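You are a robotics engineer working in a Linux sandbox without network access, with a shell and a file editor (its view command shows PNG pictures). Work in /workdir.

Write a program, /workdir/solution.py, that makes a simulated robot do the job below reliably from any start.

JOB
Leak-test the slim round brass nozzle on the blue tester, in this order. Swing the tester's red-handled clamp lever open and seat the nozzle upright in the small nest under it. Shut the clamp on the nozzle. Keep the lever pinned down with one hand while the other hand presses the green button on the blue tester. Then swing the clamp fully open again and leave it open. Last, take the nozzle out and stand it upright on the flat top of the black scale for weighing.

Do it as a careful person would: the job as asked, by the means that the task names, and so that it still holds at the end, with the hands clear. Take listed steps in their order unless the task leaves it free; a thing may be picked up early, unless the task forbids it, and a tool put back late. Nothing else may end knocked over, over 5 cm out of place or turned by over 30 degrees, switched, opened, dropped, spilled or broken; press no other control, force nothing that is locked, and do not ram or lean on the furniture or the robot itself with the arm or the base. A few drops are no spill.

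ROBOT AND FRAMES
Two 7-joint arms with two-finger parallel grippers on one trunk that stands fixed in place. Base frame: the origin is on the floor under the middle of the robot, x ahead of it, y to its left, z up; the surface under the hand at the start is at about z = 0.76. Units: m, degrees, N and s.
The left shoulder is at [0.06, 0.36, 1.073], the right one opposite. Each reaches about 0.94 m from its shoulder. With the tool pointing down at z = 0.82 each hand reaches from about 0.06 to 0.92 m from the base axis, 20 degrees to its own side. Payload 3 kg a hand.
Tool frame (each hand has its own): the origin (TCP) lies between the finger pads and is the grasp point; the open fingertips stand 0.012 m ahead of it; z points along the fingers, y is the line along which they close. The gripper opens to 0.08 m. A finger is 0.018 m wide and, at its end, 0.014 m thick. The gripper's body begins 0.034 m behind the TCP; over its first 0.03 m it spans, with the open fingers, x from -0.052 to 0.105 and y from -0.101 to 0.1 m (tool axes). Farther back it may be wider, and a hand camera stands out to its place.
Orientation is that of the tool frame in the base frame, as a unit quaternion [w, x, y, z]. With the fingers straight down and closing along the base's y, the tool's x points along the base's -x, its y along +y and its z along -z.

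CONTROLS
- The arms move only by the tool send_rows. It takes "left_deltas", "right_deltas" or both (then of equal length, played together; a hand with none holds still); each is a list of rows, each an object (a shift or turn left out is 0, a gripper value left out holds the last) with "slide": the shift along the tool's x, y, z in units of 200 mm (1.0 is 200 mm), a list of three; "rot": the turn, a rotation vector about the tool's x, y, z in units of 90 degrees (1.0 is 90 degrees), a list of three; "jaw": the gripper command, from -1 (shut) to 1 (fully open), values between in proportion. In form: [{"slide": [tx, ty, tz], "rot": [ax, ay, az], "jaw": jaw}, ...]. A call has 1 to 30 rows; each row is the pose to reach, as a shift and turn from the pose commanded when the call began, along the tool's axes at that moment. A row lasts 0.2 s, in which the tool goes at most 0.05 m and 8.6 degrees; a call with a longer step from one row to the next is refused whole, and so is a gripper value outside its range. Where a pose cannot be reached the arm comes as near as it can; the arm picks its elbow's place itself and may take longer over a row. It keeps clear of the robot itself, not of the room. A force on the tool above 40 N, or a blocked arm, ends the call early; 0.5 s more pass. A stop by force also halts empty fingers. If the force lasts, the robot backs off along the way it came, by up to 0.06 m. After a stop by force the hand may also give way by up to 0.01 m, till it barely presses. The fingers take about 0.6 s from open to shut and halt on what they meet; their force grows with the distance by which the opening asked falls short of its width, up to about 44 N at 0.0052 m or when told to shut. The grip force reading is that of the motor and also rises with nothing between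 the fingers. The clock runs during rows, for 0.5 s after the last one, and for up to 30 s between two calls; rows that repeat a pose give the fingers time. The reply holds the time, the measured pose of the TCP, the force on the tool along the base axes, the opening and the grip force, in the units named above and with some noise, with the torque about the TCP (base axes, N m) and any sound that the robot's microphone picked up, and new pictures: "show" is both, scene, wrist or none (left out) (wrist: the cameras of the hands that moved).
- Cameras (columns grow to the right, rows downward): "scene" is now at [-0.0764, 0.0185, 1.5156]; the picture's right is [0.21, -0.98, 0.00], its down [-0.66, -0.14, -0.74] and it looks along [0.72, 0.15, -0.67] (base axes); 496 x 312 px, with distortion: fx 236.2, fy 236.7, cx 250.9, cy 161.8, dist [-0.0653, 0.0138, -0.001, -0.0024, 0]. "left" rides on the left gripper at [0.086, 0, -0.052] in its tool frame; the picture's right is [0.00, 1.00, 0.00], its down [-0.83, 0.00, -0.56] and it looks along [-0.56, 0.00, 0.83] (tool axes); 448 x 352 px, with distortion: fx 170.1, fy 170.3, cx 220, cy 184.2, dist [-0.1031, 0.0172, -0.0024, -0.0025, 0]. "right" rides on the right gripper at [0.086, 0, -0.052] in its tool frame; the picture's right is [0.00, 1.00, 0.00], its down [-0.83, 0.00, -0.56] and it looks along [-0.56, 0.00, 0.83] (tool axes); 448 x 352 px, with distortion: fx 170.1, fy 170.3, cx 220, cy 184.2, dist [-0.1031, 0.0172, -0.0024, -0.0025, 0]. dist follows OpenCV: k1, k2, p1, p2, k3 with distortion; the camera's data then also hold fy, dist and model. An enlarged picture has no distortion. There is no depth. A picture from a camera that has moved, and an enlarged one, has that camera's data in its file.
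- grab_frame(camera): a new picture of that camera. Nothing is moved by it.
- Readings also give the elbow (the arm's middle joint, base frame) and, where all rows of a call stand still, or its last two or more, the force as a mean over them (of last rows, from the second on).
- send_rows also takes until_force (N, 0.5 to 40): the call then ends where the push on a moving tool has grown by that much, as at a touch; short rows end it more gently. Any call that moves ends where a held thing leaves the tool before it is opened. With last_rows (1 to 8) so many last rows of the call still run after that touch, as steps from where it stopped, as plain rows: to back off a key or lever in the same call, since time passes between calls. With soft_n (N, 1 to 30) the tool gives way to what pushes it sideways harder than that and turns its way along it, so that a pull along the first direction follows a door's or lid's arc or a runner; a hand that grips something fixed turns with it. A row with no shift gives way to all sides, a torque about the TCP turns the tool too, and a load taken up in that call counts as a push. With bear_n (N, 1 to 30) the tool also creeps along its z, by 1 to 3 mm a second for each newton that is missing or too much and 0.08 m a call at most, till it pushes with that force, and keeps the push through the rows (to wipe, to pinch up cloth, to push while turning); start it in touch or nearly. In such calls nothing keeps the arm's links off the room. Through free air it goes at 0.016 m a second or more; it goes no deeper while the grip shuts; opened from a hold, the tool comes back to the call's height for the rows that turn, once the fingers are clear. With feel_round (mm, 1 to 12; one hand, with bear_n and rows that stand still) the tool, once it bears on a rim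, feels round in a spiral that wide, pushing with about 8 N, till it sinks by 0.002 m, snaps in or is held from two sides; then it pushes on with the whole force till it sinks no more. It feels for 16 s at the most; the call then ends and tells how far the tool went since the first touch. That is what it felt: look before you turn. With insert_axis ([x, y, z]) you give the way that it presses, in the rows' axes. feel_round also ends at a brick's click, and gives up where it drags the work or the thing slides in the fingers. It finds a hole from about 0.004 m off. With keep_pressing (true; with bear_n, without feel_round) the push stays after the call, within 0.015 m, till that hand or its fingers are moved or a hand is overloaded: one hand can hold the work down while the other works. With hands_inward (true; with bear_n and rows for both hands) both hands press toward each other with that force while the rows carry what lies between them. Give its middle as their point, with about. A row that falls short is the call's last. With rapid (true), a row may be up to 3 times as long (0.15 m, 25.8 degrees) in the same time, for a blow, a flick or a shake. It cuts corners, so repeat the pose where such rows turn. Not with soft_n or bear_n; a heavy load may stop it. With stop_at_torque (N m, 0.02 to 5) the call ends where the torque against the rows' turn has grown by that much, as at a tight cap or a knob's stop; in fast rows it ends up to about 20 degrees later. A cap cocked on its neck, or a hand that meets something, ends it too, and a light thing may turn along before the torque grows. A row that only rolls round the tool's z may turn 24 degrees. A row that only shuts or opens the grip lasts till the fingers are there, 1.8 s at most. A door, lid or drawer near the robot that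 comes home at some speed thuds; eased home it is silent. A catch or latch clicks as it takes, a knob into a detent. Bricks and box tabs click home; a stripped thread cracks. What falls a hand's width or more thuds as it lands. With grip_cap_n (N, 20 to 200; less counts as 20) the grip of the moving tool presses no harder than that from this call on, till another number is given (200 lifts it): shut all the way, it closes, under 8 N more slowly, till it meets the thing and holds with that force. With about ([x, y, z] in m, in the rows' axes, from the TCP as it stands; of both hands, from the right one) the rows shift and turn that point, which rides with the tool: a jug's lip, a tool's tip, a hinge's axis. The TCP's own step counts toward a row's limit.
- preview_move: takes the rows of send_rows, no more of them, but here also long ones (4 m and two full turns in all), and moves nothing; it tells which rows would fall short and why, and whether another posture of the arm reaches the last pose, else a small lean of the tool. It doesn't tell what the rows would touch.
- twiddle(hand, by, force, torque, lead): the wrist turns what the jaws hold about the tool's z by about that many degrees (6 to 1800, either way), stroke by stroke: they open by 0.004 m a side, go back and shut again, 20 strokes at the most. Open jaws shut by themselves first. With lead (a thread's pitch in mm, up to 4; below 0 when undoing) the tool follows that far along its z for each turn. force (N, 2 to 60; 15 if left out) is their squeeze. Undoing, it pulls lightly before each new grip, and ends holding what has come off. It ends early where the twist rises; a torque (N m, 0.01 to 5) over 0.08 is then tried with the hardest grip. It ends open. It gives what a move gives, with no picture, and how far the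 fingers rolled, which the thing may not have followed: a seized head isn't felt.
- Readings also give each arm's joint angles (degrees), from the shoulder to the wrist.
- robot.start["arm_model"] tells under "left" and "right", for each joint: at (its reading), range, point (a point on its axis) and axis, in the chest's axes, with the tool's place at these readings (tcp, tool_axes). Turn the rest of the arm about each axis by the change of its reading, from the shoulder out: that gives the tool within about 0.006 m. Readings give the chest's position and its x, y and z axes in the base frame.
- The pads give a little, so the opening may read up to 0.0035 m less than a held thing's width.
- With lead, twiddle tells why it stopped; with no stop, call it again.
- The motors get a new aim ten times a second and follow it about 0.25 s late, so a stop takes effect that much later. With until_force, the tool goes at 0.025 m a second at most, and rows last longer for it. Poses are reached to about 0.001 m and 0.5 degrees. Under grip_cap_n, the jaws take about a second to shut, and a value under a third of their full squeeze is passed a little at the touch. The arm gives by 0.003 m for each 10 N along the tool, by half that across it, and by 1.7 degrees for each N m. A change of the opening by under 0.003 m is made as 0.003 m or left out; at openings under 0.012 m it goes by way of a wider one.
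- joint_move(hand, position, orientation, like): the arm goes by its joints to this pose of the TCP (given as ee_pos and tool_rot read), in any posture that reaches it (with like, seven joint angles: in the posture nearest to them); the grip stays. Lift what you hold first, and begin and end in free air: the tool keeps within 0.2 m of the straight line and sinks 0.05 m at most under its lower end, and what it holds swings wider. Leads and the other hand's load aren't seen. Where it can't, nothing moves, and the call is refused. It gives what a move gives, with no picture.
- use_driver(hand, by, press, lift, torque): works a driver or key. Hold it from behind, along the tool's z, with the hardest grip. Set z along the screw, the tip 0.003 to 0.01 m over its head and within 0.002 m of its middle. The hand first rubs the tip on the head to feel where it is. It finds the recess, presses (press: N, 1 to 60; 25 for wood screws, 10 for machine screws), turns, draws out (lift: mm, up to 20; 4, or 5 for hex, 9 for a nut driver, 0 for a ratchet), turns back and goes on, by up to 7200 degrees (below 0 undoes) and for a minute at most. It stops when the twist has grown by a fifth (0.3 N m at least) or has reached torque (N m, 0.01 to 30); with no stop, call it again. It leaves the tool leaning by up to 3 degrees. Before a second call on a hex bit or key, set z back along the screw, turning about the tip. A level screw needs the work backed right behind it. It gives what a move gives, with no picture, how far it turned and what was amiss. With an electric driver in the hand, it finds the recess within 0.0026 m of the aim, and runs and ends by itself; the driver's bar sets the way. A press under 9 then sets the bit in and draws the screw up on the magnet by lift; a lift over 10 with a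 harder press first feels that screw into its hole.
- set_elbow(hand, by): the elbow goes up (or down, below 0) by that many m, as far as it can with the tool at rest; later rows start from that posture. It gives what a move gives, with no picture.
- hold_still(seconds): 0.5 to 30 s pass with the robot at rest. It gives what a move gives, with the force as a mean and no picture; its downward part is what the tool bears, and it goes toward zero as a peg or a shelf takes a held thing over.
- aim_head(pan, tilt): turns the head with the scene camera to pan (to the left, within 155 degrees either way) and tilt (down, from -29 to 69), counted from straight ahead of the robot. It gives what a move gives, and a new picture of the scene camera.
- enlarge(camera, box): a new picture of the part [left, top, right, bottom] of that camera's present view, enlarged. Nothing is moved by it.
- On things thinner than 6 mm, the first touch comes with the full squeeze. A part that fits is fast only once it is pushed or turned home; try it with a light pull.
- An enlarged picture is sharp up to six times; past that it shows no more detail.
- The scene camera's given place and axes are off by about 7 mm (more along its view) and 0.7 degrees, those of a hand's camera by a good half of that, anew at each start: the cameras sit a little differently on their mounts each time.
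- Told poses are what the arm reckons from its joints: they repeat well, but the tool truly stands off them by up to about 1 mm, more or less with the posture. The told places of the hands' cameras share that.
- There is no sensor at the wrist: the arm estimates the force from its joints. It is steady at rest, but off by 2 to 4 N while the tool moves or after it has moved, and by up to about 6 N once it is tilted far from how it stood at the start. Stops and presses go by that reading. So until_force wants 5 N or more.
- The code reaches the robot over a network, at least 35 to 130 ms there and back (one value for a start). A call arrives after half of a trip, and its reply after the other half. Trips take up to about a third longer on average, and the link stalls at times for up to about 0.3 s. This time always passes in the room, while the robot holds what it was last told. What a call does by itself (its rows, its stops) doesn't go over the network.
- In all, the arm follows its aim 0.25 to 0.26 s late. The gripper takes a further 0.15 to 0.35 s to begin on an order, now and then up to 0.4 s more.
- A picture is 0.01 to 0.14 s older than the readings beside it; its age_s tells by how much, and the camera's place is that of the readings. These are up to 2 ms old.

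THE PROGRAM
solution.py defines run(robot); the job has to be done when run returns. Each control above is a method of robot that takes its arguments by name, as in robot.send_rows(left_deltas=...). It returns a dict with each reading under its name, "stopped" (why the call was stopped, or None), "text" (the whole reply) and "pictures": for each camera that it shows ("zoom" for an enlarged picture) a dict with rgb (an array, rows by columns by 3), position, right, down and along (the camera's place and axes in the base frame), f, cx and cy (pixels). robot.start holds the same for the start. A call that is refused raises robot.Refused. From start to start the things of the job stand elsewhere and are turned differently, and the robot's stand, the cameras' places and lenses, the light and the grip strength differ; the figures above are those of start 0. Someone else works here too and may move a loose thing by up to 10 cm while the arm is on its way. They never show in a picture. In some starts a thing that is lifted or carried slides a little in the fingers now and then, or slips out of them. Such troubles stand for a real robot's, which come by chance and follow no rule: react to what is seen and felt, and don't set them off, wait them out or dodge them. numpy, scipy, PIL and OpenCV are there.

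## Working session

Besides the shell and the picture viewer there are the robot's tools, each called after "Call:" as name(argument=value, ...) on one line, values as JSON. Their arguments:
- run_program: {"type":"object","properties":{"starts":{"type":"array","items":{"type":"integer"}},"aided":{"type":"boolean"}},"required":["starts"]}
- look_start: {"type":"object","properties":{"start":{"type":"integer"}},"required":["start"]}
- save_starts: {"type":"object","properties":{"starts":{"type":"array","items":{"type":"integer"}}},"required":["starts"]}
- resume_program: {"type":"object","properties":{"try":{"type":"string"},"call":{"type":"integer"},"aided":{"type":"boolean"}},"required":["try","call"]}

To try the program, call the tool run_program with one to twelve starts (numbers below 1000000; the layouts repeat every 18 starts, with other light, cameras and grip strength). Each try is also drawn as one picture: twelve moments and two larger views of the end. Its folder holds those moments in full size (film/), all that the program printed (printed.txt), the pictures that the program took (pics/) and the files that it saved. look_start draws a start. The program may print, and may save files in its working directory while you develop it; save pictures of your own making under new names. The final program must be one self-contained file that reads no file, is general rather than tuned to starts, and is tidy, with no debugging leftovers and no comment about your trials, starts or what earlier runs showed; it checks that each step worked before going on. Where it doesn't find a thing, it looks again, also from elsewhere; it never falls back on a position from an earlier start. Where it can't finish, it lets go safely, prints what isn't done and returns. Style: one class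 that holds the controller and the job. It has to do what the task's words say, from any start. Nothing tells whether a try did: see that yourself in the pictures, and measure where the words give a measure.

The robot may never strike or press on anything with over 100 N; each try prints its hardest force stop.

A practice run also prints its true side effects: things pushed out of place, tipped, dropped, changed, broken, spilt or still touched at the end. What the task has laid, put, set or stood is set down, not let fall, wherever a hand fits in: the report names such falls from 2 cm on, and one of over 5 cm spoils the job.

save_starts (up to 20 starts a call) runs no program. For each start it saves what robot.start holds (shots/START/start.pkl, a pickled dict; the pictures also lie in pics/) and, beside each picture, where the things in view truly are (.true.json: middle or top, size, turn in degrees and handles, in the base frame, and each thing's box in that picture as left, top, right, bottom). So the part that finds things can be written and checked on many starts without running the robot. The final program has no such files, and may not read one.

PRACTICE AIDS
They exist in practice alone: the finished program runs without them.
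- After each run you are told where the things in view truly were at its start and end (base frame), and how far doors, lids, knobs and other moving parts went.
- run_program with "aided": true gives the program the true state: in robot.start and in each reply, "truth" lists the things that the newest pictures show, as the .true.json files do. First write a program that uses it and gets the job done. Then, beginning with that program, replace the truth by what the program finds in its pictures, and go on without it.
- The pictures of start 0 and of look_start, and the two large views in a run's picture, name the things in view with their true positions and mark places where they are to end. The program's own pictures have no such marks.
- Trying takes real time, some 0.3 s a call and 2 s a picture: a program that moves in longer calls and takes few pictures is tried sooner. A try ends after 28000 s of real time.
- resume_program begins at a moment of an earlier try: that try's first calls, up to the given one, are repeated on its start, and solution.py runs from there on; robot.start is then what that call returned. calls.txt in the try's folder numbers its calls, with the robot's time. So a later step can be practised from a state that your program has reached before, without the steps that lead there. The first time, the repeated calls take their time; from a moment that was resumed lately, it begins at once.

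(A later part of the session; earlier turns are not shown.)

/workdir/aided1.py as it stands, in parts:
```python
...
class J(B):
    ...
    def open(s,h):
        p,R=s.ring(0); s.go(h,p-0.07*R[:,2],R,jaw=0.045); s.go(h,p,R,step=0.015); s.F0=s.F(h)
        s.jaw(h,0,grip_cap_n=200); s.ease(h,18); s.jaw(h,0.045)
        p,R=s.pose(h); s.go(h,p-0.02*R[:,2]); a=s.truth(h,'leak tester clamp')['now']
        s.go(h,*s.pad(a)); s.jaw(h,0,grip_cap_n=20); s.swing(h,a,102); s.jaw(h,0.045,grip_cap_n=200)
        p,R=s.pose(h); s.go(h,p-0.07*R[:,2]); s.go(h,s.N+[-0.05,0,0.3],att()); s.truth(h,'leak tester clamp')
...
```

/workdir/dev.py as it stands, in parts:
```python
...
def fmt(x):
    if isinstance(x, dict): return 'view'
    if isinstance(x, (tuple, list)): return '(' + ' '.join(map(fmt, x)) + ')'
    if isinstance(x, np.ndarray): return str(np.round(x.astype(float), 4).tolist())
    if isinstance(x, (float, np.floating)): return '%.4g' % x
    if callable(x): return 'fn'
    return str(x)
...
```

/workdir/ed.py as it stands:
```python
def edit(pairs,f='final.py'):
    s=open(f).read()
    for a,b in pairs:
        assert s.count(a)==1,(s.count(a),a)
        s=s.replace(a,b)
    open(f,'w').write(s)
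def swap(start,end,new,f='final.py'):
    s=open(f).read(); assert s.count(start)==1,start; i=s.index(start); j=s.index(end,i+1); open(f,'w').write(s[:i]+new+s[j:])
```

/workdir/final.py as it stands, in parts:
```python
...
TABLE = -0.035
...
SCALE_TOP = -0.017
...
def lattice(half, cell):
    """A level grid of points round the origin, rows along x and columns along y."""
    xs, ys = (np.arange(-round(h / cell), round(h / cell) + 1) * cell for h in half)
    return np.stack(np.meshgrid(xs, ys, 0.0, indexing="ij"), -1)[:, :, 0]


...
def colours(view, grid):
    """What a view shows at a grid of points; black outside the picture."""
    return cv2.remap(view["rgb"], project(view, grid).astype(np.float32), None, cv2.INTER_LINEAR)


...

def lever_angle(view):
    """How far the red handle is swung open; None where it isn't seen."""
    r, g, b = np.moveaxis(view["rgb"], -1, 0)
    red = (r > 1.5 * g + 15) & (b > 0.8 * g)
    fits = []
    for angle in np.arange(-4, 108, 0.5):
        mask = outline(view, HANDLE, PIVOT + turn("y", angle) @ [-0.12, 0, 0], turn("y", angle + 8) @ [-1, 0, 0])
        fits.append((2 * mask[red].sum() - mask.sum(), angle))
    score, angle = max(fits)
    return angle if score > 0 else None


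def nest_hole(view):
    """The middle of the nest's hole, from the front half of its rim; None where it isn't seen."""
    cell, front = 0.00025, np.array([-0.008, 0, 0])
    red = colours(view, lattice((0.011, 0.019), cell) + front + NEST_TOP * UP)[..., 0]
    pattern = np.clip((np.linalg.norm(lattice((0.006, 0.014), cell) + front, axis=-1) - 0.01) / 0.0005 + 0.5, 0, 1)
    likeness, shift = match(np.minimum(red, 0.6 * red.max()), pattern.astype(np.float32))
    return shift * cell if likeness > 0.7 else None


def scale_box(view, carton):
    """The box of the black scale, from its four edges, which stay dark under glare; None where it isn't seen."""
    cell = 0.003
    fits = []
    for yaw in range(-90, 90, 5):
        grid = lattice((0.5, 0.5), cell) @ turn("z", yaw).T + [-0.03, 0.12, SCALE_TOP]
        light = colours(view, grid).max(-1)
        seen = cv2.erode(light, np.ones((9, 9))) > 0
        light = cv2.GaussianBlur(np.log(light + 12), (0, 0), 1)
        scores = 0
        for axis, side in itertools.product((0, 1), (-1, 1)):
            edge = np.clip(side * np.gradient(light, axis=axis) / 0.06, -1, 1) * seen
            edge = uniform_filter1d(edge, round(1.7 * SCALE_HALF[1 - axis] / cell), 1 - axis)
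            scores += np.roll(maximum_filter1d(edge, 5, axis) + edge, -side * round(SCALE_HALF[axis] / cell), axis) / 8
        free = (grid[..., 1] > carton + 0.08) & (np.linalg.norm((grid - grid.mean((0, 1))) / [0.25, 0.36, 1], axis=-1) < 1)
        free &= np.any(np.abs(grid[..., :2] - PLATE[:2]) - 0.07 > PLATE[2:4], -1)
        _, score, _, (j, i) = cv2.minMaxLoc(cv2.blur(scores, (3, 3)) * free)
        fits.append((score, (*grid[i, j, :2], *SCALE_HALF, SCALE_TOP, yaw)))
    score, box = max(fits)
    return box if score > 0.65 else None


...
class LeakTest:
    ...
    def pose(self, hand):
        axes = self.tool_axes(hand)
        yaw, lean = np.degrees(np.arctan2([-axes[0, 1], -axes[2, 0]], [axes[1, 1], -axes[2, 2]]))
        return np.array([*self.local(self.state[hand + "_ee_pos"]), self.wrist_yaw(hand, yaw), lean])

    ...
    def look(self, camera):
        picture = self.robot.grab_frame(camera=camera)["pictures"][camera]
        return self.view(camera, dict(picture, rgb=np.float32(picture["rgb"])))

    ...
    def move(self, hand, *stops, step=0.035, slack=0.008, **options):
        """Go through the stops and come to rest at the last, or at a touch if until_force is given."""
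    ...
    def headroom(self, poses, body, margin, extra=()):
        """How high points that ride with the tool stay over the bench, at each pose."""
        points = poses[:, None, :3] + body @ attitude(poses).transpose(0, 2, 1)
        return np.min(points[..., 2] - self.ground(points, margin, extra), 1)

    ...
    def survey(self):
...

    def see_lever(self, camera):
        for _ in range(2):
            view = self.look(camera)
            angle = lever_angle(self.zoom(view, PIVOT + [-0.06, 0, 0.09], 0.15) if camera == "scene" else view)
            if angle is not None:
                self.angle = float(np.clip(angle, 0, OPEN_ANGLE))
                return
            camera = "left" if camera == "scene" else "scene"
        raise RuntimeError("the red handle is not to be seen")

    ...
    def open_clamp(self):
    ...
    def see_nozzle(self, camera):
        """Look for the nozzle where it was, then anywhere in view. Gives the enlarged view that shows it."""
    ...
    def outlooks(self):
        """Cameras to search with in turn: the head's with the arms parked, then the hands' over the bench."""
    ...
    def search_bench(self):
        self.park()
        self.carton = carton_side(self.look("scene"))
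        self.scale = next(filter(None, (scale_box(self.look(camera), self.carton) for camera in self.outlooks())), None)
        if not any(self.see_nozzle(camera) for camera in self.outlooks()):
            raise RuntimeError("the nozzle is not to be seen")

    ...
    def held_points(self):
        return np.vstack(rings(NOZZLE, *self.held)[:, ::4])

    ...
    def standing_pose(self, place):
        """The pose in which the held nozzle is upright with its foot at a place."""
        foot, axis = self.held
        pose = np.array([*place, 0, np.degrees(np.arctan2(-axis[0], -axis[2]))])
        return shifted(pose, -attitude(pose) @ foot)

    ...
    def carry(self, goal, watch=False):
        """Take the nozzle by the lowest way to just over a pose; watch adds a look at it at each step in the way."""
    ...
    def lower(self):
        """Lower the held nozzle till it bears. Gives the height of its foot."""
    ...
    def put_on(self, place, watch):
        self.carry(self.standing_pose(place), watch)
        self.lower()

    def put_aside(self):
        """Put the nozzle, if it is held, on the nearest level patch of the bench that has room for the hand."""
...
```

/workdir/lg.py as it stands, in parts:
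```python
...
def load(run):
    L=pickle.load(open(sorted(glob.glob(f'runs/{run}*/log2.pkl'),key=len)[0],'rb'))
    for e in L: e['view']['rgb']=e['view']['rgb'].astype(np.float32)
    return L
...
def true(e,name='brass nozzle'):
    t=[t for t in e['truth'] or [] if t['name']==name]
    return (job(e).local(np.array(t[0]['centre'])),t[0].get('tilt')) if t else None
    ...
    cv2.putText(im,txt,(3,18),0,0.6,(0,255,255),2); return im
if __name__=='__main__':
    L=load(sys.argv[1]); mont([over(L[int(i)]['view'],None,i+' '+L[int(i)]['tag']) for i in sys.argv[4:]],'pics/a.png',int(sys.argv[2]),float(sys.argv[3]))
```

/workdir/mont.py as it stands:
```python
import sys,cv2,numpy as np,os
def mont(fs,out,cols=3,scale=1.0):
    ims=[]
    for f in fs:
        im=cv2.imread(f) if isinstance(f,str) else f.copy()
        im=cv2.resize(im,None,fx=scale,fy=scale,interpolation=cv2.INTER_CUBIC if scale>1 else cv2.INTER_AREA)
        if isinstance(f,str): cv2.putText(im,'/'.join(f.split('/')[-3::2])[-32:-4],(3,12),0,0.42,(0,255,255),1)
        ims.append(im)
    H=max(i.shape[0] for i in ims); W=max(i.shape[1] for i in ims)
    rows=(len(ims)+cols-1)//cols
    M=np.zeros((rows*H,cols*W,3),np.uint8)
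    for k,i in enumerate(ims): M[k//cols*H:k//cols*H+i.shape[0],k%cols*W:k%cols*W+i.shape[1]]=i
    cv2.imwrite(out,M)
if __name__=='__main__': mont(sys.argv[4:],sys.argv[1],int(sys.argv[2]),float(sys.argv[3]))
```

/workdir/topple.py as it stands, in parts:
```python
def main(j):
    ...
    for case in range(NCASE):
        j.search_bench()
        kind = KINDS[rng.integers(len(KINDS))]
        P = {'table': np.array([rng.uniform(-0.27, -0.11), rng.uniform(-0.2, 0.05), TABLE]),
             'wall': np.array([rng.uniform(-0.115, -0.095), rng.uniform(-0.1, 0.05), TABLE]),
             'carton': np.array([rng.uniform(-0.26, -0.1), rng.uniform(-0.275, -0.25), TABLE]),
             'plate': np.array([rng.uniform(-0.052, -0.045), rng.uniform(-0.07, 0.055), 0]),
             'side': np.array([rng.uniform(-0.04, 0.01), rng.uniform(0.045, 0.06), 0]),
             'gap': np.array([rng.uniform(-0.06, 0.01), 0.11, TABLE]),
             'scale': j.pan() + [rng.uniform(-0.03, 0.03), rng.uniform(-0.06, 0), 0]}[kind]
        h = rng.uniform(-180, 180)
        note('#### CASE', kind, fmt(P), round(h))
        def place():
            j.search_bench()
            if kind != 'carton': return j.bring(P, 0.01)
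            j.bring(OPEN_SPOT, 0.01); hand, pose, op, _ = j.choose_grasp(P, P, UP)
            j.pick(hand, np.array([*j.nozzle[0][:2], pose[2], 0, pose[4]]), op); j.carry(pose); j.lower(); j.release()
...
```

```bash
cd /workdir && sed -i "s/rng.uniform(-0.06, 0.01), 0.11, TABLE/rng.uniform(-0.06, 0.01), 0.123, TABLE/" topple.py && (cat final.py dev.py topple.py; echo "SEED=2; NCASE=4; KINDS=['table','wall','carton','plate','side','gap','scale']") > solution.py; python -c "import solution"
```

```text
(no output)
```

Call:
run_program(starts=[36,38,39,40], aided=true)

```text
start 36: the program ran to its end; ended at 1020 s after 675 calls; force stops 0; side effects: none; picture: runs/019_start36/film.png
truly, at the start (base frame, m): leak tester clamp middle [0.582, -0.05, 0.868], turned to -0.0 degrees (shut 0.0, open 100.0); brass nozzle middle [0.396, -0.266, 0.785], turned 7.0 degrees; leak tester nest top [0.585, -0.05, 0.795], turned -90.0 degrees; leak test start button middle [0.565, -0.185, 0.808], slid to -0.0 (shut 0.0, open 0.005); parts scale pan top [0.579, 0.18, 0.778], turned -90.0 degrees; full carton left flap middle [0.422, -0.357, 0.844], turned to 258.0 degrees (shut 0.0, open 240.0); full carton back flap middle [0.596, -0.458, 0.84], turned to 260.0 degrees (shut 0.0, open 240.0); brass fitting middle [0.529, -0.39, 0.788], turned -71.0 degrees; brass fitting middle [0.564, -0.39, 0.788], turned -34.0 degrees; brass fitting middle [0.493, -0.39, 0.788], turned -48.0 degrees; brass fitting middle [0.458, -0.39, 0.788], turned -85.0 degrees; brass fitting middle [0.529, -0.424, 0.788], turned -38.0 degrees; brass fitting middle [0.564, -0.424, 0.788], turned -61.0 degrees; brass fitting middle [0.493, -0.424, 0.788], turned -75.0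 degrees; brass fitting middle [0.458, -0.424, 0.788], turned -52.0 degrees; brass fitting middle [0.422, -0.39, 0.788], turned -62.0 degrees
truly, at the end (base frame, m): leak tester clamp middle [0.704, -0.05, 0.968], turned to 100.0 degrees (shut 0.0, open 100.0); brass nozzle middle [0.584, -0.05, 0.82], turned -95.0 degrees; leak tester nest top [0.585, -0.05, 0.795], turned -90.0 degrees; leak test start button middle [0.565, -0.185, 0.808], slid to -0.0 (shut 0.0, open 0.005); parts scale pan top [0.579, 0.18, 0.778], turned -90.0 degrees; full carton left flap middle [0.422, -0.357, 0.844], turned to 258.0 degrees (shut 0.0, open 240.0); full carton back flap middle [0.596, -0.458, 0.84], turned to 260.0 degrees (shut 0.0, open 240.0); full carton right flap middle [0.422, -0.559, 0.844], turned to 258.0 degrees (shut 0.0, open 240.0); full carton middle [0.422, -0.458, 0.822], turned -90.0 degrees; brass fitting middle [0.493, -0.39, 0.788], turned -48.0 degrees; brass fitting middle [0.458, -0.39, 0.788], turned -85.0 degrees; brass fitting middle [0.493, -0.424, 0.788], turned -75.0 degrees; brass fitting middle [0.458, -0.424, 0.788], turned -52.0 degrees; brass fitting middle [0.529, -0.39, 0.788], turned -71.0 degrees; brass fitting middle [0.422, -0.39, 0.788], turned -62.0 degrees; brass fitting middle [0.529, -0.424, 0.788], turned -38.0 degrees
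truly, parts that move: leak tester clamp turns from 0 (shut) to 100 (open) degrees: -0 at the start, -0 to 100 on the way, 100 at the end; leak test start button slides from 0 (shut) to 5 (open) mm: -0 at the start, -0 to -0 on the way, -0 at the end; full carton left flap turns from 0 (shut) to 240 (open) degrees: 258 at the start, 258 to 258 on the way, 258 at the end; full carton back flap turns from 0 (shut) to 240 (open) degrees: 260 at the start, 260 to 260 on the way, 260 at the end; full carton right flap turns from 0 (shut) to 240 (open) degrees: 258 at the start, 258 to 258 on the way, 258 at the end; left drawer selector turns from -50 (shut) to 50 (open) degrees: 0 at the start, 0 to 0 on the way, 0 at the end; right drawer selector turns from -50 (shut) to 50 (open) degrees: 0 at the start, 0 to 0 on the way, 0 at the end; index table button slides from 0 (shut) to 5 (open) mm: -0 at the start, -0 to -0 on the way, -0 at the end
CASE table [-0.136, -0.0351, -0.035] 28 [('[-0.0938, -0.0175, -0.0243]', 96)]
  -> True 157 [('[0.0002, 0.0007, 0.0247]', 0)]
CASE carton [-0.1709, -0.2587, -0.035] 59 [('[-0.171, -0.2598, -0.0103]', 0)]
  -> True 161 [('[0.0002, -0.0003, 0.0247]', 0)]
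CASE wall [-0.1033, 0.0248, -0.035] 22 [('[-0.1312, 0.1073, -0.0243]', 97)]
  -> True 153 [('[-0.0008, -0.0003, 0.0247]', 0)]
CASE wall [-0.1045, -0.0202, -0.035] 28 [('[-0.127, 0.0613, -0.0243]', 97)]
  -> True 147 [('[-0.0008, -0.0003, 0.0247]', 0)]
t 1019.7 calls 675

start 38: the program ran to its end; ended at 1230 s after 774 calls; force stops 0; side effects: none; picture: runs/019_start38/film.png
truly, at the start (base frame, m): leak tester clamp middle [0.632, 0.0, 0.868], turned to -0.0 degrees (shut 0.0, open 100.0); brass nozzle middle [0.318, 0.016, 0.785], turned -69.0 degrees; leak tester nest top [0.635, 0.0, 0.795], turned -90.0 degrees; leak test start button middle [0.615, -0.135, 0.808], slid to -0.0 (shut 0.0, open 0.005); parts scale pan top [0.748, 0.23, 0.778], turned -90.0 degrees; full carton back flap middle [0.646, -0.408, 0.84], turned to 260.0 degrees (shut 0.0, open 240.0); full carton left flap middle [0.472, -0.307, 0.844], turned to 258.0 degrees (shut 0.0, open 240.0); right drawer selector middle [0.89, -0.165, 0.853], turned to 0.0 degrees (shut -50.0, open 50.0); left shuttle selector middle [0.89, -0.29, 0.853], turned to 50.0 degrees (shut -50.0, open 50.0); parts scale tare button middle [0.644, 0.175, 0.779], slid to -0.0 (shut 0.0, open 0.002); brass fitting middle [0.614, -0.374, 0.788], turned -61.0 degrees; parts scale middle [0.73, 0.23, 0.769], turned -90.0 degrees; brass fitting middle [0.579, -0.374, 0.788], turned -38.0 degrees; left drawer selector middle [0.89, -0.04, 0.853], turned to 0.0 degrees (shut -50.0, open 50.0); brass fitting middle [0.543, -0.374, 0.788], turned -75.0 degrees; index table button middle [0.892, 0.06, 0.848], slid to -0.0 (shut 0.0, open 0.005)
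truly, at the end (base frame, m): leak tester clamp middle [0.754, 0.0, 0.968], turned to 100.0 degrees (shut 0.0, open 100.0); brass nozzle middle [0.635, 0.0, 0.82], turned -136.0 degrees; leak tester nest top [0.635, 0.0, 0.795], turned -90.0 degrees; leak test start button middle [0.615, -0.135, 0.808], slid to -0.0 (shut 0.0, open 0.005); parts scale pan top [0.748, 0.23, 0.778], turned -90.0 degrees; full carton left flap middle [0.472, -0.307, 0.844], turned to 258.0 degrees (shut 0.0, open 240.0); full carton right flap middle [0.472, -0.509, 0.844], turned to 258.0 degrees (shut 0.0, open 240.0); full carton middle [0.472, -0.408, 0.822], turned -90.0 degrees; full carton back flap middle [0.646, -0.408, 0.84], turned to 260.0 degrees (shut 0.0, open 240.0); cardboard divider middle [0.472, -0.408, 0.792], turned -90.0 degrees; full carton front flap middle [0.298, -0.408, 0.84], turned to 260.0 degrees (shut 0.0, open 240.0); brass fitting middle [0.472, -0.374, 0.788], turned -89.0 degrees; brass fitting middle [0.472, -0.408, 0.788], turned -56.0 degrees; brass fitting middle [0.507, -0.374, 0.788], turned -52.0 degrees; brass fitting middle [0.507, -0.408, 0.788], turned -79.0 degrees; brass fitting middle [0.436, -0.374, 0.788], turned -66.0 degrees
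truly, parts that move: leak tester clamp turns from 0 (shut) to 100 (open) degrees: -0 at the start, -0 to 100 on the way, 100 at the end; leak test start button slides from 0 (shut) to 5 (open) mm: -0 at the start, -0 to -0 on the way, -0 at the end; full carton back flap turns from 0 (shut) to 240 (open) degrees: 260 at the start, 260 to 260 on the way, 260 at the end; full carton left flap turns from 0 (shut) to 240 (open) degrees: 258 at the start, 258 to 258 on the way, 258 at the end; right drawer selector turns from -50 (shut) to 50 (open) degrees: 0 at the start, 0 to 0 on the way, 0 at the end; left shuttle selector turns from -50 (shut) to 50 (open) degrees: 50 at the start, 50 to 50 on the way, 50 at the end; parts scale tare button slides from 0 (shut) to 2 (open) mm: -0 at the start, -0 to -0 on the way, -0 at the end; left drawer selector turns from -50 (shut) to 50 (open) degrees: 0 at the start, 0 to 0 on the way, 0 at the end
CASE scale [0.0844, 0.2127, -0.017] 159 [('[0.0437, 0.2289, -0.0065]', 97)]
  -> True 197 [('[0.0005, -0.0001, 0.0245]', 0)]
CASE scale [0.1386, 0.2182, -0.017] 86 [('[0.1357, 0.2608, -0.0065]', 91)]
  -> True 192 [('[0.0005, -0.0001, 0.0245]', 0)]
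CASE gap [-0.0086, 0.123, -0.035] -78 [('[-0.0094, 0.1019, -0.0115]', 45)]
  -> True 168 [('[0.0005, -0.0001, 0.0245]', 0)]
Mishap: the right arm stopped: stopped in row 6 (right hand): the held thing left the tool; the commanded pose is now the measured one
CASE side [-0.0377, 0.0498, 0.0] -110 [('[-0.0375, 0.006, 0.0105]', 97)]
Mishap: the nozzle has slid in the fingers
  -> True 232 [('[0.0005, -0.0001, 0.0245]', 0)]
t 1230.3 calls 774

start 39: the program ran to its end; ended at 1176 s after 744 calls; force stops 0; side effects: none; picture: runs/019_start39/film.png
truly, at the start (base frame, m): leak tester clamp middle [0.582, -0.1, 0.868], turned to -0.0 degrees (shut 0.0, open 100.0); brass nozzle middle [0.28, -0.169, 0.785], turned 141.0 degrees; leak tester nest top [0.585, -0.1, 0.795], turned -90.0 degrees; leak test start button middle [0.565, -0.235, 0.808], slid to -0.0 (shut 0.0, open 0.005); parts scale pan top [0.667, 0.13, 0.778], turned -90.0 degrees; full carton left flap middle [0.422, -0.407, 0.844], turned to 258.0 degrees (shut 0.0, open 240.0); parts scale tare button middle [0.563, 0.075, 0.779], slid to -0.0 (shut 0.0, open 0.002)
truly, at the end (base frame, m): leak tester clamp middle [0.704, -0.1, 0.968], turned to 100.0 degrees (shut 0.0, open 100.0); brass nozzle middle [0.584, -0.1, 0.82], turned 135.0 degrees; leak tester nest top [0.585, -0.1, 0.795], turned -90.0 degrees; leak test start button middle [0.565, -0.235, 0.808], slid to -0.0 (shut 0.0, open 0.005); parts scale pan top [0.667, 0.13, 0.778], turned -90.0 degrees; full carton left flap middle [0.422, -0.407, 0.844], turned to 258.0 degrees (shut 0.0, open 240.0); full carton back flap middle [0.596, -0.508, 0.84], turned to 260.0 degrees (shut 0.0, open 240.0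); brass fitting middle [0.493, -0.44, 0.788], turned -48.0 degrees; brass fitting middle [0.458, -0.44, 0.788], turned -85.0 degrees; brass fitting middle [0.529, -0.44, 0.788], turned -71.0 degrees; full carton middle [0.422, -0.508, 0.822], turned -90.0 degrees; brass fitting middle [0.422, -0.44, 0.788], turned -62.0 degrees; brass fitting middle [0.493, -0.474, 0.788], turned -75.0 degrees; brass fitting middle [0.458, -0.474, 0.788], turned -52.0 degrees; brass fitting middle [0.529, -0.474, 0.788], turned -38.0 degrees; brass fitting middle [0.564, -0.44, 0.788], turned -34.0 degrees
truly, parts that move: leak tester clamp turns from 0 (shut) to 100 (open) degrees: -0 at the start, -0 to 100 on the way, 100 at the end; leak test start button slides from 0 (shut) to 5 (open) mm: -0 at the start, -0 to -0 on the way, -0 at the end; full carton left flap turns from 0 (shut) to 240 (open) degrees: 258 at the start, 258 to 258 on the way, 258 at the end; parts scale tare button slides from 0 (shut) to 2 (open) mm: -0 at the start, -0 to -0 on the way, -0 at the end; full carton back flap turns from 0 (shut) to 240 (open) degrees: 260 at the start, 260 to 260 on the way, 260 at the end; left drawer selector turns from -50 (shut) to 50 (open) degrees: 0 at the start, 0 to 0 on the way, 0 at the end; right drawer selector turns from -50 (shut) to 50 (open) degrees: 0 at the start, 0 to 0 on the way, 0 at the end; index table button slides from 0 (shut) to 5 (open) mm: -0 at the start, -0 to -0 on the way, -0 at the end
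Mishap: the nozzle has slid in the fingers
CASE table [-0.2358, 0.0137, -0.035] -155 [('[-0.2772, -0.011, -0.025]', 92)]
Mishap: the hand met something before the nozzle was down
Mishap: the hand met something before the nozzle was down
Mishap: the hand met something before the nozzle was down
Mishap: the hand met something before the nozzle was down
Mishap: the right arm stopped: stopped in row 8 (right hand): the held thing left the tool; the commanded pose is now the measured one
  -> True 224 [('[-0.0002, -0.0008, 0.024]', 0)]
CASE carton [-0.2283, -0.2728, -0.035] -31 [('[-0.227, -0.2729, -0.011]', 0)]
  -> True 127 [('[-0.0012, -0.0008, 0.024]', 0)]
CASE side [0.0055, 0.0524, 0.0] 41 [('[0.0628, 0.1222, -0.025]', 97)]
  -> True 192 [('[-0.0002, -0.0008, 0.024]', 0)]
CASE carton [-0.2002, -0.2655, -0.035] -138 [('[-0.2, -0.2649, -0.011]', 0)]
Mishap: the right arm stopped: stopped in row 5 (right hand): the held thing left the tool; the commanded pose is now the measured one
  -> True 165 [('[-0.0012, -0.0008, 0.024]', 0)]
t 1176.0 calls 744

start 40: the program ran to its end; ended at 206 s after 130 calls; force stops 0; side effects: none; picture: runs/019_start40/film.png
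truly, at the start (base frame, m): leak tester clamp middle [0.632, -0.1, 0.868], turned to -0.0 degrees (shut 0.0, open 100.0); brass nozzle middle [0.422, -0.318, 0.785], turned -114.0 degrees; leak tester nest top [0.635, -0.1, 0.795], turned -90.0 degrees; leak test start button middle [0.615, -0.235, 0.808], slid to -0.0 (shut 0.0, open 0.005); parts scale pan top [0.52, 0.13, 0.778], turned -90.0 degrees; full carton left flap middle [0.472, -0.407, 0.844], turned to 258.0 degrees (shut 0.0, open 240.0); full carton back flap middle [0.646, -0.508, 0.84], turned to 260.0 degrees (shut 0.0, open 240.0); brass fitting middle [0.543, -0.44, 0.788], turned -48.0 degrees; brass fitting middle [0.579, -0.44, 0.788], turned -71.0 degrees; brass fitting middle [0.508, -0.44, 0.788], turned -85.0 degrees; brass fitting middle [0.614, -0.44, 0.788], turned -34.0 degrees; brass fitting middle [0.543, -0.474, 0.788], turned -75.0 degrees; brass fitting middle [0.472, -0.44, 0.788], turned -62.0 degrees; brass fitting middle [0.579, -0.474, 0.788], turned -38.0 degrees; brass fitting middle [0.508, -0.474, 0.788], turned -52.0 degrees; full carton middle [0.472, -0.508, 0.822], turned -90.0 degrees
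truly, at the end (base frame, m): leak tester clamp middle [0.754, -0.1, 0.968], turned to 100.0 degrees (shut 0.0, open 100.0); brass nozzle middle [0.817, -0.025, 0.771], turned -33.0 degrees; leak tester nest top [0.635, -0.1, 0.795], turned -90.0 degrees; leak test start button middle [0.615, -0.235, 0.808], slid to -0.0 (shut 0.0, open 0.005); parts scale pan top [0.52, 0.13, 0.778], turned -90.0 degrees; full carton left flap middle [0.472, -0.407, 0.844], turned to 258.0 degrees (shut 0.0, open 240.0); full carton middle [0.472, -0.508, 0.822], turned -90.0 degrees; brass fitting middle [0.472, -0.44, 0.788], turned -62.0 degrees; brass fitting middle [0.508, -0.44, 0.788], turned -85.0 degrees; brass fitting middle [0.436, -0.44, 0.788], turned -39.0 degrees; full carton back flap middle [0.646, -0.508, 0.84], turned to 260.0 degrees (shut 0.0, open 240.0); brass fitting middle [0.543, -0.44, 0.788], turned -48.0 degrees; brass fitting middle [0.472, -0.474, 0.788], turned -89.0 degrees; brass fitting middle [0.508, -0.474, 0.788], turned -52.0 degrees; brass fitting middle [0.401, -0.44, 0.788], turned -76.0 degrees; brass fitting middle [0.436, -0.474, 0.788], turned -66.0 degrees
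truly, parts that move: leak tester clamp turns from 0 (shut) to 100 (open) degrees: -0 at the start, -0 to 100 on the way, 100 at the end; leak test start button slides from 0 (shut) to 5 (open) mm: -0 at the start, -0 to -0 on the way, -0 at the end; full carton left flap turns from 0 (shut) to 240 (open) degrees: 258 at the start, 258 to 258 on the way, 258 at the end; full carton back flap turns from 0 (shut) to 240 (open) degrees: 260 at the start, 260 to 260 on the way, 260 at the end; left drawer selector turns from -50 (shut) to 50 (open) degrees: 0 at the start, 0 to 0 on the way, 0 at the end; right drawer selector turns from -50 (shut) to 50 (open) degrees: 0 at the start, 0 to 0 on the way, 0 at the end; index table button slides from 0 (shut) to 5 (open) mm: -0 at the start, -0 to -0 on the way, -0 at the end; left shuttle selector turns from -50 (shut) to 50 (open) degrees: 50 at the start, 50 to 50 on the way, 50 at the end
CASE side [-0.0014, 0.0466, 0.0] -72 [('[0.1832, 0.075, -0.0232]', 97)]
Mishap: no hand can get at the nozzle
Mishap: no hand can get at the nozzle
Mishap: no hand can get at the nozzle
Mishap: no hand can get at the nozzle
  -> False 6 [('[0.1832, 0.075, -0.0232]', 97)]
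t 195.6 calls 130
```

```bash
cd /workdir && ls runs/019_start40/film | head -20; python - <<'E'
from PIL import Image
import glob
im=Image.open('runs/019_start40/film.png'); print(im.size)
w,h=im.size; im.crop((0,int(h*0.55),w,h)).save('pics/a.png')
import json
for f in glob.glob('shots/*/pics/*.true.json'):
    for t in (lambda d: d if isinstance(d,list) else d.get('things',d))(json.load(open(f))):
        pass
names={}
for f in glob.glob('shots/*/pics/*.true.json'):
    d=json.load(open(f)); d=d if isinstance(d,list) else d.get('things')
    nest=[t for t in d if t['name']=='leak tester nest']
    if not nest: continue
    import numpy as np
    o=np.array(nest[0].get('top') or nest[0].get('centre'))
    for t in d:
        if 'fitting' in t['name']: continue
        names.setdefault(t['name'],((np.array(t.get('centre') or t.get('top'))-o).round(3).tolist(),t.get('size')))
for k,v in names.items(): print(k,v)
E
```

```text
00_0s.png
01_14s.png
02_51s.png
03_71s.png
04_100s.png
05_109s.png
06_119s.png
07_165s.png
08_196s.png
09_199s.png
10_203s.png
11_206s.png
(1280, 1000)
leak tester clamp ([-0.003, 0.0, 0.073], None)
brass nozzle ([-0.305, -0.069, -0.01], [0.022, 0.022, 0.05])
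leak tester nest ([0.0, 0.0, 0.0], [0.02, 0.02])
leak test start button ([-0.02, -0.135, 0.013], None)
parts scale pan ([0.082, 0.23, -0.017], [0.146, 0.14])
full carton left flap ([-0.163, -0.307, 0.049], None)
parts scale tare button ([-0.022, 0.175, -0.016], None)
parts scale ([0.064, 0.23, -0.026], [0.17, 0.22, 0.018])
full carton back flap ([0.011, -0.408, 0.045], None)
index table button ([0.257, 0.06, 0.053], None)
full carton ([-0.163, -0.408, 0.027], [0.18, 0.33, 0.125])
main switch ([0.35, 0.05, 0.057], None)
left drawer selector ([0.255, -0.04, 0.058], None)
left shuttle selector ([0.255, -0.29, 0.058], None)
full carton right flap ([-0.163, -0.509, 0.049], None)
right drawer selector ([0.255, -0.165, 0.058], None)
right shuttle selector ([0.255, -0.415, 0.058], None)
air supply valve ([0.35, -0.21, 0.057], None)
```

View /workdir/pics/a.png

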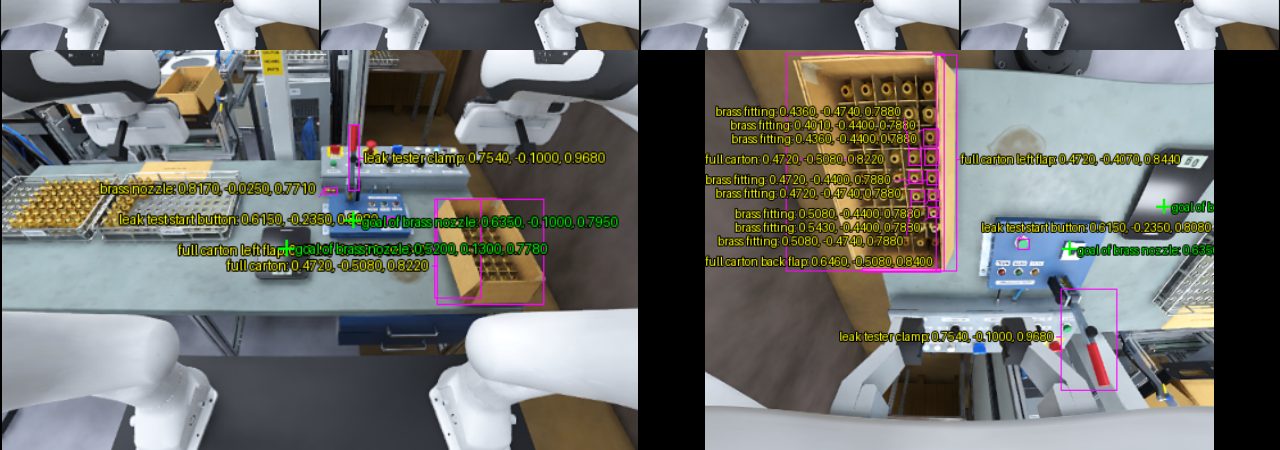

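```bash
cd /workdir && cat > ff.sh <<'E'
sed 's/J \[.*\]//; s/ F / F/; s/stopped in.*hand): the force on the tool/ST/; s/RuntimeError//; s/; the commanded.*//; s/changed by as much as was asked//' | grep -E '^(    [0-9]+ [lr]|[<>!#]|    pic)' | grep -vE '^(<identify|>carry|>lower|    preview|<search|<choose)' | cut -c1-175
E
n=$(grep -n '^!lower' runs/019_start39/trace.txt | head -1 | cut -d: -f1); head -$((n+70)) runs/019_start39/trace.txt | tail -105 | sh ff.sh | head -60
```

```text
    pic 45 scene
<see_nozzle view ([-0.2549, 0.0007, -0.0267] [-0.868, -0.4849, 0.1071]) TRUE [('[-0.2772, -0.011, -0.025]', 92)]
>approach ([0.0, 0.0, 0.0]) call120
    122 l t 190.7 [-275.9, -11.2, 93.5] [0.0, -0.1] F[1.7, 1.2, -0.9] op 0.04 0.0   
    pic 47 left
<see_nozzle view ([-0.255, 0.0031, -0.0243] [-0.8475, -0.5306, 0.0138]) TRUE [('[-0.2772, -0.011, -0.025]', 92)]
    126 l t 193.9 [-275.7, -10.9, 50.2] [0.0, 0.2] F[1.4, 1.4, 0.9] op 0.04 0.0   
    pic 49 left
<see_nozzle view ([-0.2552, 0.003, -0.0245] [-0.8516, -0.5238, 0.0185]) TRUE [('[-0.2772, -0.011, -0.025]', 92)]
    129 l t 196.9 [-276.3, -80.1, 64.4] [0.0, 0.3] F[2.8, 0.9, -0.4] op 0.04 0.1   
    pic 51 left
<approach None ([-0.2554, 0.0035, -0.0234] [-0.8413, -0.5405, -0.0132]) TRUE [('[-0.2772, -0.011, -0.025]', 92)]
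>pick (left [-0.2717, -0.0069, -0.021, -150.0, 0.0] 0.03338) call132
    133 l t 199.8 [-276.6, -80.1, 64.5] [-0.1, -0.0] F[1.1, 2.6, 0.1] op 0.033 0.0   
    134 l t 206.4 [-271.6, -7.0, 24.1] [-149.7, -0.2] F[0.8, 1.2, 1.3] op 0.033 0.0   
    135 l t 209.5 [-272.1, -7.3, -21.4] [-150.3, 0.2] F[2.3, -1.2, 1.6] op 0.033 0.0   
    136 l t 210.9 [-272.1, -7.2, -21.4] [-150.3, 0.2] F[2.9, -0.7, 1.5] op 0.0215 21.1   
<pick ([0.0198, -0.0011, 0.0019] [-0.9985, 0.053, 0.0158]) foot [-0.2554, 0.0035, -0.0234] TRUE [('[-0.2772, -0.011, -0.025]', 92)]
    137 l t 212.7 [-271.6, -6.9, -10.2] [-150.3, 0.5] F[3.0, 1.3, -0.8] op 0.0215 21.1   
    138 l t 219.3 [-249.1, -17.6, -10.9] [-102.6, 0.1] F[1.6, 0.9, 0.8] op 0.0209 20.6   
    139 l t 225.8 [-225.8, -28.6, -10.6] [-55.5, -0.1] F[2.6, 3.2, 0.5] op 0.0209 20.6   
    140 l t 232.4 [-202.0, -38.1, -10.3] [-7.3, 0.0] F[2.2, 1.3, 0.0] op 0.0209 20.6   
    141 l t 234.2 [-200.2, -40.3, -11.1] [-2.8, 0.2] F[2.0, 0.9, 0.5] op 0.0209 20.7   
    142 l t 235.3 [-200.2, -40.5, -11.4] [-2.8, 0.2] F[2.0, 1.0, -0.1] op 0.0209 21.4  ST 
    143 l t 236.5 [-200.1, -40.8, -11.4] [-2.8, 0.2] F[0.6, 1.2, -0.3] op 0.0209 20.8  ST 
!lower ('the hand met something before the nozzle was down')
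!seat_nozzle ('the hand met something before the nozzle was down')
    144 l t 238.5 [-200.1, -39.8, -10.7] [-2.8, 0.2] F[2.2, 0.4, -2.2] op 0.0209 20.7   
    145 l t 239.9 [-200.0, -41.4, -11.0] [-2.8, 0.2] F[2.6, 1.6, -2.3] op 0.0209 20.7   
    146 l t 240.9 [-199.9, -41.6, -11.4] [-2.8, 0.2] F[2.5, 0.8, -1.3] op 0.0209 21.0  ST 
    147 l t 242.1 [-199.6, -42.0, -11.6] [-2.8, 0.2] F[2.7, -0.3, -0.7] op 0.0209 21.4  ST 
!lower ('the hand met something before the nozzle was down')
    148 l t 244.1 [-199.8, -41.4, -10.7] [-2.8, 0.2] F[3.4, 1.2, -1.0] op 0.0209 20.9   
    149 l t 245.4 [-199.8, -41.4, -10.8] [-2.8, 0.2] F[3.4, 1.2, -1.0] op 0.0209 21.3   
    150 l t 246.5 [-199.9, -41.7, -11.4] [-2.8, 0.2] F[2.8, 1.3, 0.0] op 0.0209 21.0  ST 
    151 l t 247.7 [-199.8, -41.8, -11.4] [-2.8, 0.2] F[3.0, 1.6, 0.9] op 0.0209 21.2  ST 
!lower ('the hand met something before the nozzle was down')
    152 l t 249.7 [-199.7, -42.1, -10.6] [-2.8, 0.2] F[2.6, 1.3, 0.5] op 0.0209 21.2   
    153 l t 251.1 [-199.7, -42.1, -10.6] [-2.8, 0.2] F[2.5, 1.3, 0.5] op 0.0209 21.2   
    154 l t 252.4 [-199.4, -41.9, -11.5] [-2.8, 0.2] F[2.9, 0.8, 1.6] op 0.0209 20.9  ST 
    155 l t 253.6 [-199.3, -42.1, -11.5] [-2.8, 0.2] F[2.9, 1.4, 1.1] op 0.0209 20.8  ST 
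!lower ('the hand met something before the nozzle was down')
>let_go () call155
>release () call155
    156 l t 254.9 [-199.3, -42.1, -11.5] [-2.8, 0.2] F[3.0, 1.3, 1.0] op 0.0459 0.0   
    157 l t 256.9 [-199.9, -41.5, 33.4] [-2.8, 0.2] F[2.1, 1.0, -1.6] op 0.0459 0.0   
    158 l t 257.8 [-199.9, -41.4, 33.4] [-2.8, 0.2] F[2.1, 1.1, -1.6] op 0.0459 0.1   
    159 l t 260.0 [-199.8, -41.3, 93.6] [-2.8, 0.2] F[1.3, 1.9, -0.3] op 0.0459 0.0   
    160 l t 265.2 [-107.2, 488.8, 353.8] [0.1, 0.1] F[0.6, 1.8, 1.5] op 0.0459 0.1   
>seat_nozzle () call161
>search_bench () call161
    pic 55 scene
<see_nozzle view ([-0.2175, -0.0403, -0.0195] [0.9824, -0.0508, -0.1796]) TRUE [('[-0.1931, -0.0419, -0.025]', 97)]
>approach ([0.0, 0.0, 0.0]) call165
    167 l t 273.4 [-193.1, -41.5, 98.1] [0.0, 0.1] F[1.4, 3.2, -0.8] op 0.0459 0.2   
    pic 57 left
<see_nozzle view ([-0.2165, -0.0394, -0.0201] [0.9864, -0.0457, -0.1579]) TRUE [('[-0.1931, -0.0419, -0.025]', 97)]
    171 l t 276.7 [-192.0, -40.4, 52.1] [0.0, -0.2] F[1.6, 1.0, -0.1] op 0.0459 0.1   
    pic 59 left
<see_nozzle view ([-0.2165, -0.0396, -0.0198] [0.9851, -0.0432, -0.1665]) TRUE [('[-0.1931, -0.0419, -0.025]', 97)]
```

```bash
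cd /workdir && python - <<'E'
from ed import *
edit([('''        for _ in range(2):
            self.move(self.hand, [*pose[:2], TABLE + 0.01, *pose[3:]], step=0.002, until_force=6)
            if self.headroom(self.pose(self.hand)[None], self.held_points(), 0) < 0.008:''','''        for slack in (0.005, 0.018):
            self.move(self.hand, [*pose[:2], TABLE + 0.01, *pose[3:]], step=0.002, until_force=6)
            if self.headroom(self.pose(self.hand)[None], self.held_points(), 0) < slack:''')])
E
cat > t_moved.py <<'E'
from lg import *
for d in sorted(sum([glob.glob(f'runs/{a}*/log2.pkl') for a in sys.argv[1:]],[])):
    L=pickle.load(open(d,'rb')); out=[]
    for name in ('brass nozzle','parts scale pan','leak tester nest','full carton left flap'):
        last=None
        for i,e in enumerate(L):
            if name=='brass nozzle' and e['tag']=='pick': break
            t=[t for t in e['truth'] or [] if t['name']==name]
            if not t: continue
            p=np.array(t[0].get('centre') or t[0].get('top'))
            if last is not None and np.linalg.norm(p-last)>0.004: out.append((name,i,e['tag'],e['state']['t'],(p-last).round(3).tolist()))
            last=p
    print(d.split('/')[1],out)
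E
python t_moved.py 012 013 014 015 016 019
```

```text
012_start0 []
012_start17 []
012_start4 []
013_start21 []
013_start22 []
013_start24 []
013_start26 []
013_start28 []
013_start35 []
014_start18 []
014_start19 []
014_start22 []
015_start19 []
015_start20 []
015_start23 []
015_start25 []
016_start36 []
016_start37 []
016_start38 []
016_start39 []
016_start40 []
016_start41 []
016_start42 []
016_start43 []
016_start44 []
016_start45 []
016_start46 []
016_start47 []
019_start36 []
019_start38 []
019_start39 []
019_start40 []
```

```bash
cd /workdir && python - <<'E'
from ed import *
edit([('''        self.carry(self.standing_pose(place), watch)
        self.lower()
''','''        self.carry(self.standing_pose(place), watch)
        if self.lower() < place[2] - 0.01:
            raise RuntimeError("there was nothing to stand the nozzle on")
''')])
E
cat t_scale.py; cat > t_marg.py <<'E'
# margins of all detectors in logged runs
import re,final
src=open('final.py').read()
src=src.replace("return box if score > 0.65 else None","return score, box").replace("return shift * cell if likeness > 0.7 else None","return likeness, shift*cell").replace("return angle if score > 0 else None","return score/(mask.sum()+1), angle")
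G={}; exec(src,G)
from lg import *
from multiprocessing import Pool
def one(d):
    r=d.split('/')[1]; L=load(r); out=[r[:3]+r[9:]]
    S=[e for e in L if e['tag']=='search_bench' and e['view']['camera']=='scene'][1::2][:3]
    out+=['scale']+['%.2f'%G['scale_box'](e['view'],e['carton'])[0] for e in S]+['carton %.3f'%S[-1]['carton']]
    out+=['lever']+['%.2f/%.0f'%G['lever_angle'](e['view']) for e in L if e['tag']=='see_lever' and (e['zoom'] or e['view']['camera']!='scene')]
    t=open(f'runs/{r}/trace.txt').read()
    lam=[eval(l.split(' ',1)[1]) for l in t.split('\n') if l.startswith('<lamp')]
    if lam: out+=['lamp',np.subtract(lam[-1],lam[0]).round().astype(int).tolist()]
    adj=[l for l in t.split('\n') if l.startswith('<adjust')]; out+=['views',len(adj),adj[-1].count('scene'),adj[-1].count('right'),adj[-1].count('left')]
    return out
if __name__=='__main__':
    cv2.setNumThreads(1)
    for o in Pool().map(one,sorted(sum([glob.glob(f'runs/{a}*/log2.pkl') for a in sys.argv[1:]],[]))): print(*o)
E
time OMP_NUM_THREADS=1 python t_marg.py 013 016
```

```text
from lg import *
import final,inspect,re
src=inspect.getsource(final.scale_box).replace("def scale_box(view, carton):","def sb(view, carton, ex=None):").replace("        _, score","        if ex is not None: free &= np.linalg.norm(grid[...,:2]-ex[:2],axis=-1)>0.05\n        _, score")
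exec(re.sub("return box if.*","return score,box",src))
for d in sorted(sum([glob.glob(f'runs/{a}*/log2.pkl') for a in sys.argv[1:]],[])):
    L=load(d.split('/')[1]); out=[]; seen=set()
    for e in L:
        if e['tag'] in('search_bench','put_on') and not e['zoom'] and e['tag'] not in seen:
            t=[t for t in e['truth'] or [] if t['name']=='parts scale pan']; seen.add(e['tag'])
            q,b=sb(e['view'],-0.319); c=job(e).local(np.array(t[0]['top']))-[.018,0,0] if t else np.array(b[:3])
            q2,b2=sb(e['view'],-0.319,c); out.append(f"{e['view']['camera'][0]} {q:.2f} {((b[:2]-c[:2])*1000).round()} {b[5]} next {q2:.2f} {np.round(b2[:2]-c[:2],2)}")
    print(d.split('/')[1],' | '.join(out))
01321 scale 0.91 0.92 0.92 carton -0.322 lever 0.51/-2 1242.00/18 0.89/100 1.75/20 0.29/14 1223.00/-0 0.50/-1 1330.00/18 0.88/100 lamp [4, 155, 6] views 9 1 4 4
01322 scale 0.81 0.82 0.82 carton -0.319 lever 0.50/-1 1200.00/16 0.91/101 1.60/20 1134.00/-0 0.50/-1 1275.00/16 0.91/101 lamp [0, 118, 0] views 9 1 4 4
01324 scale 1.00 1.00 1.00 carton -0.319 lever 0.52/-1 1259.00/16 0.96/100 1.66/20 1144.00/-0 0.52/-1 1194.00/17 0.94/100 lamp [4, 187, 2] views 9 1 4 4
01326 scale 0.83 0.83 0.82 carton -0.316 lever 0.47/-1 1266.00/16 1.04/100 2.15/20 1220.00/-0 0.48/-0 1296.00/17 0.98/100 lamp [-7, 166, -9] views 9 1 4 4
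01328 scale 0.96 0.96 0.97 carton -0.322 lever 0.52/-1 1210.00/17 0.94/101 2.15/20 1152.00/-0 0.53/-0 1264.00/17 0.95/101 lamp [-18, 135, -15] views 9 1 4 4
01335 scale 0.86 0.85 0.85 carton -0.319 lever 0.49/-2 1375.00/16 0.96/102 2.27/20 1338.00/-1 0.50/-1 1434.00/16 0.96/102 lamp [-4, 123, -5] views 9 1 4 4
01636 scale 1.00 1.00 1.00 carton -0.316 lever 0.49/-1 1131.00/16 0.90/100 1.36/20 1025.00/-0 0.49/-0 1071.00/17 0.88/99 lamp [10, 154, 5] views 9 1 4 4
01637 scale 0.82 0.82 0.82 carton -0.316 lever 0.52/-1 1274.00/17 1.04/100 2.00/20 1185.00/0 0.53/-1 1341.00/18 1.06/100 lamp [9, 153, 6] views 9 1 4 4
01638 scale 0.84 0.83 0.84 carton -0.316 lever 0.44/-2 1430.00/18 1.01/103 2.20/20 1244.00/-0 0.44/-1 1310.00/18 0.99/101 lamp [2, 124, 0] views 9 1 4 4
01639 scale 0.86 0.86 0.87 carton -0.322 lever 0.50/-1 1129.00/18 0.90/100 1.43/21 1059.00/-0 0.50/-0 1091.00/18 0.91/100 lamp [-12, 121, -9] views 9 1 4 4
01640 scale 0.87 0.87 0.87 carton -0.316 lever 0.49/-1 1298.00/17 0.96/102 2.45/20 1298.00/0 0.49/-1 1426.00/16 0.96/101 lamp [11, 157, 6] views 9 1 4 4
01641 scale 0.84 0.84 0.85 carton -0.316 lever 0.56/-1 1453.00/18 0.95/100 2.86/20 1379.00/0 0.53/-1 1431.00/18 0.93/101 lamp [-6, 157, -2] views 9 1 4 4
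01642 scale 0.80 0.80 0.80 carton -0.319 lever 0.51/-1 1469.00/17 0.93/101 3.22/20 1347.00/-1 0.51/-1 1473.00/16 0.93/102 lamp [-5, 163, 3] views 9 1 4 4
01643 scale 0.90 0.90 0.89 carton -0.313 lever 0.49/-2 1115.00/18 1.06/99 2.04/20 1098.00/0 0.47/-2 1162.00/18 1.05/99 lamp [6, 113, 3] views 9 1 4 4
01644 scale 0.72 0.73 0.73 carton -0.316 lever 0.49/-1 1328.00/17 0.95/100 1.86/20 1227.00/-1 0.44/-1 1340.00/17 0.99/101 lamp [1, 100, -3] views 9 1 4 4
01645 scale 0.81 0.81 0.81 carton -0.322 lever 0.54/-1 1234.00/17 0.93/102 2.23/20 1145.00/0 0.55/-0 1201.00/18 0.93/102 lamp [-3, 123, -1] views 9 1 4 4
01646 scale 0.94 0.93 0.93 carton -0.319 lever 0.50/-2 1230.00/17 0.93/102 1.84/20 1148.00/-0 0.50/-2 1258.00/16 0.93/102 lamp [9, 175, 7] views 9 1 4 4
01647 scale 0.80 0.81 0.80 carton -0.319 lever 0.54/-1 1316.00/16 0.94/100 1.75/20 1184.00/0 0.54/-0 1355.00/16 0.93/100 lamp [-2, 146, -6] views 9 1 4 4
real	0m35.447s
user	1m2.233s
sys	0m6.203s
```

```bash
cd /workdir && OMP_NUM_THREADS=1 python t_scale.py 016; python - <<'E'
from lg import *
ims=[]
for r in ('016_start44','016_start42','016_start47','013_start26'):
    e=[e for e in load(r) if e['tag']=='search_bench'][1]; b=scale_box(e['view'],-0.319)
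    g=lattice((0.2,0.2),0.0015)+[b[0],b[1],SCALE_TOP]; ims.append(colours(e['view'],g)[::-1,::-1,::-1].astype(np.uint8).copy())
mont(ims,'pics/a.png',4,1.0)
E
ls shots
```

```text
016_start36 s 1.00 [-2. -2.] 0 next 0.49 [ 0.05 -0.  ]
016_start37 s 0.82 [-2.  0.] 0 next 0.58 [-0.17 -0.01]
016_start38 s 0.84 [-5. -3.] -5 next 0.63 [-0.01 -0.05]
016_start39 s 0.87 [-4. -4.] 0 next 0.61 [-0.05 -0.02]
016_start40 s 0.87 [-6.  4.] 0 next 0.45 [-0.02 -0.08]
016_start41 s 0.84 [-4.  5.] 0 next 0.46 [0.06 0.25]
016_start42 s 0.80 [-5.  3.] 0 next 0.53 [0.11 0.25]
016_start43 s 0.90 [-7. -2.] 0 next 0.58 [0.05 0.  ]
016_start44 s 0.73 [-5. -5.] 0 next 0.45 [-0.04 -0.42]
016_start45 s 0.81 [-6.  4.] 0 next 0.49 [-0.02 -0.04]
016_start46 s 0.94 [-10.  -4.] 0 next 0.56 [ 0.05 -0.  ]
016_start47 s 0.81 [-9.  4.] 0 next 0.45 [-0.02 -0.04]
0
1
10
11
12
13
14
15
16
17
2
3
4
5
6
7
8
9
```

View /workdir/pics/a.png

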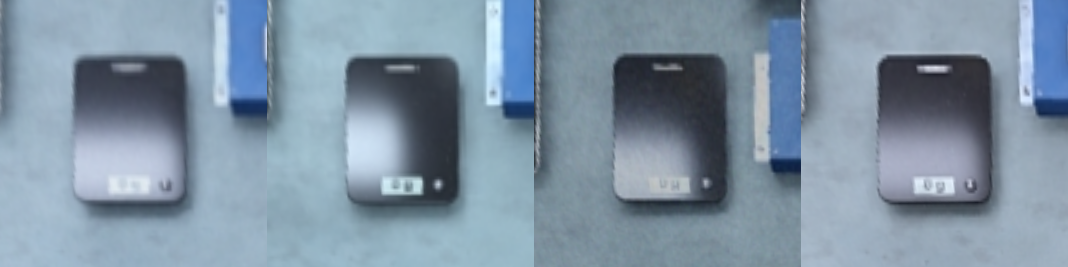

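```bash
cd /workdir && sed -i 's/return box if score > 0.65 else None/return box if score > 0.6 else None/' final.py && cat > outl.py <<'E'

def main(j):
    j.survey(); j.open_clamp(); j.search_bench(); print('scene', fmt(j.scale), fmt(j.nozzle))
    j.tags.append('outlook')
    for camera in j.outlooks():
        j.nozzle = None
        print(camera, fmt(scale_box(j.look(camera), j.carton)), bool(j.see_nozzle(camera)), fmt(j.nozzle))
E
cat final.py dev.py outl.py > solution.py
```

```text
(no output)
```

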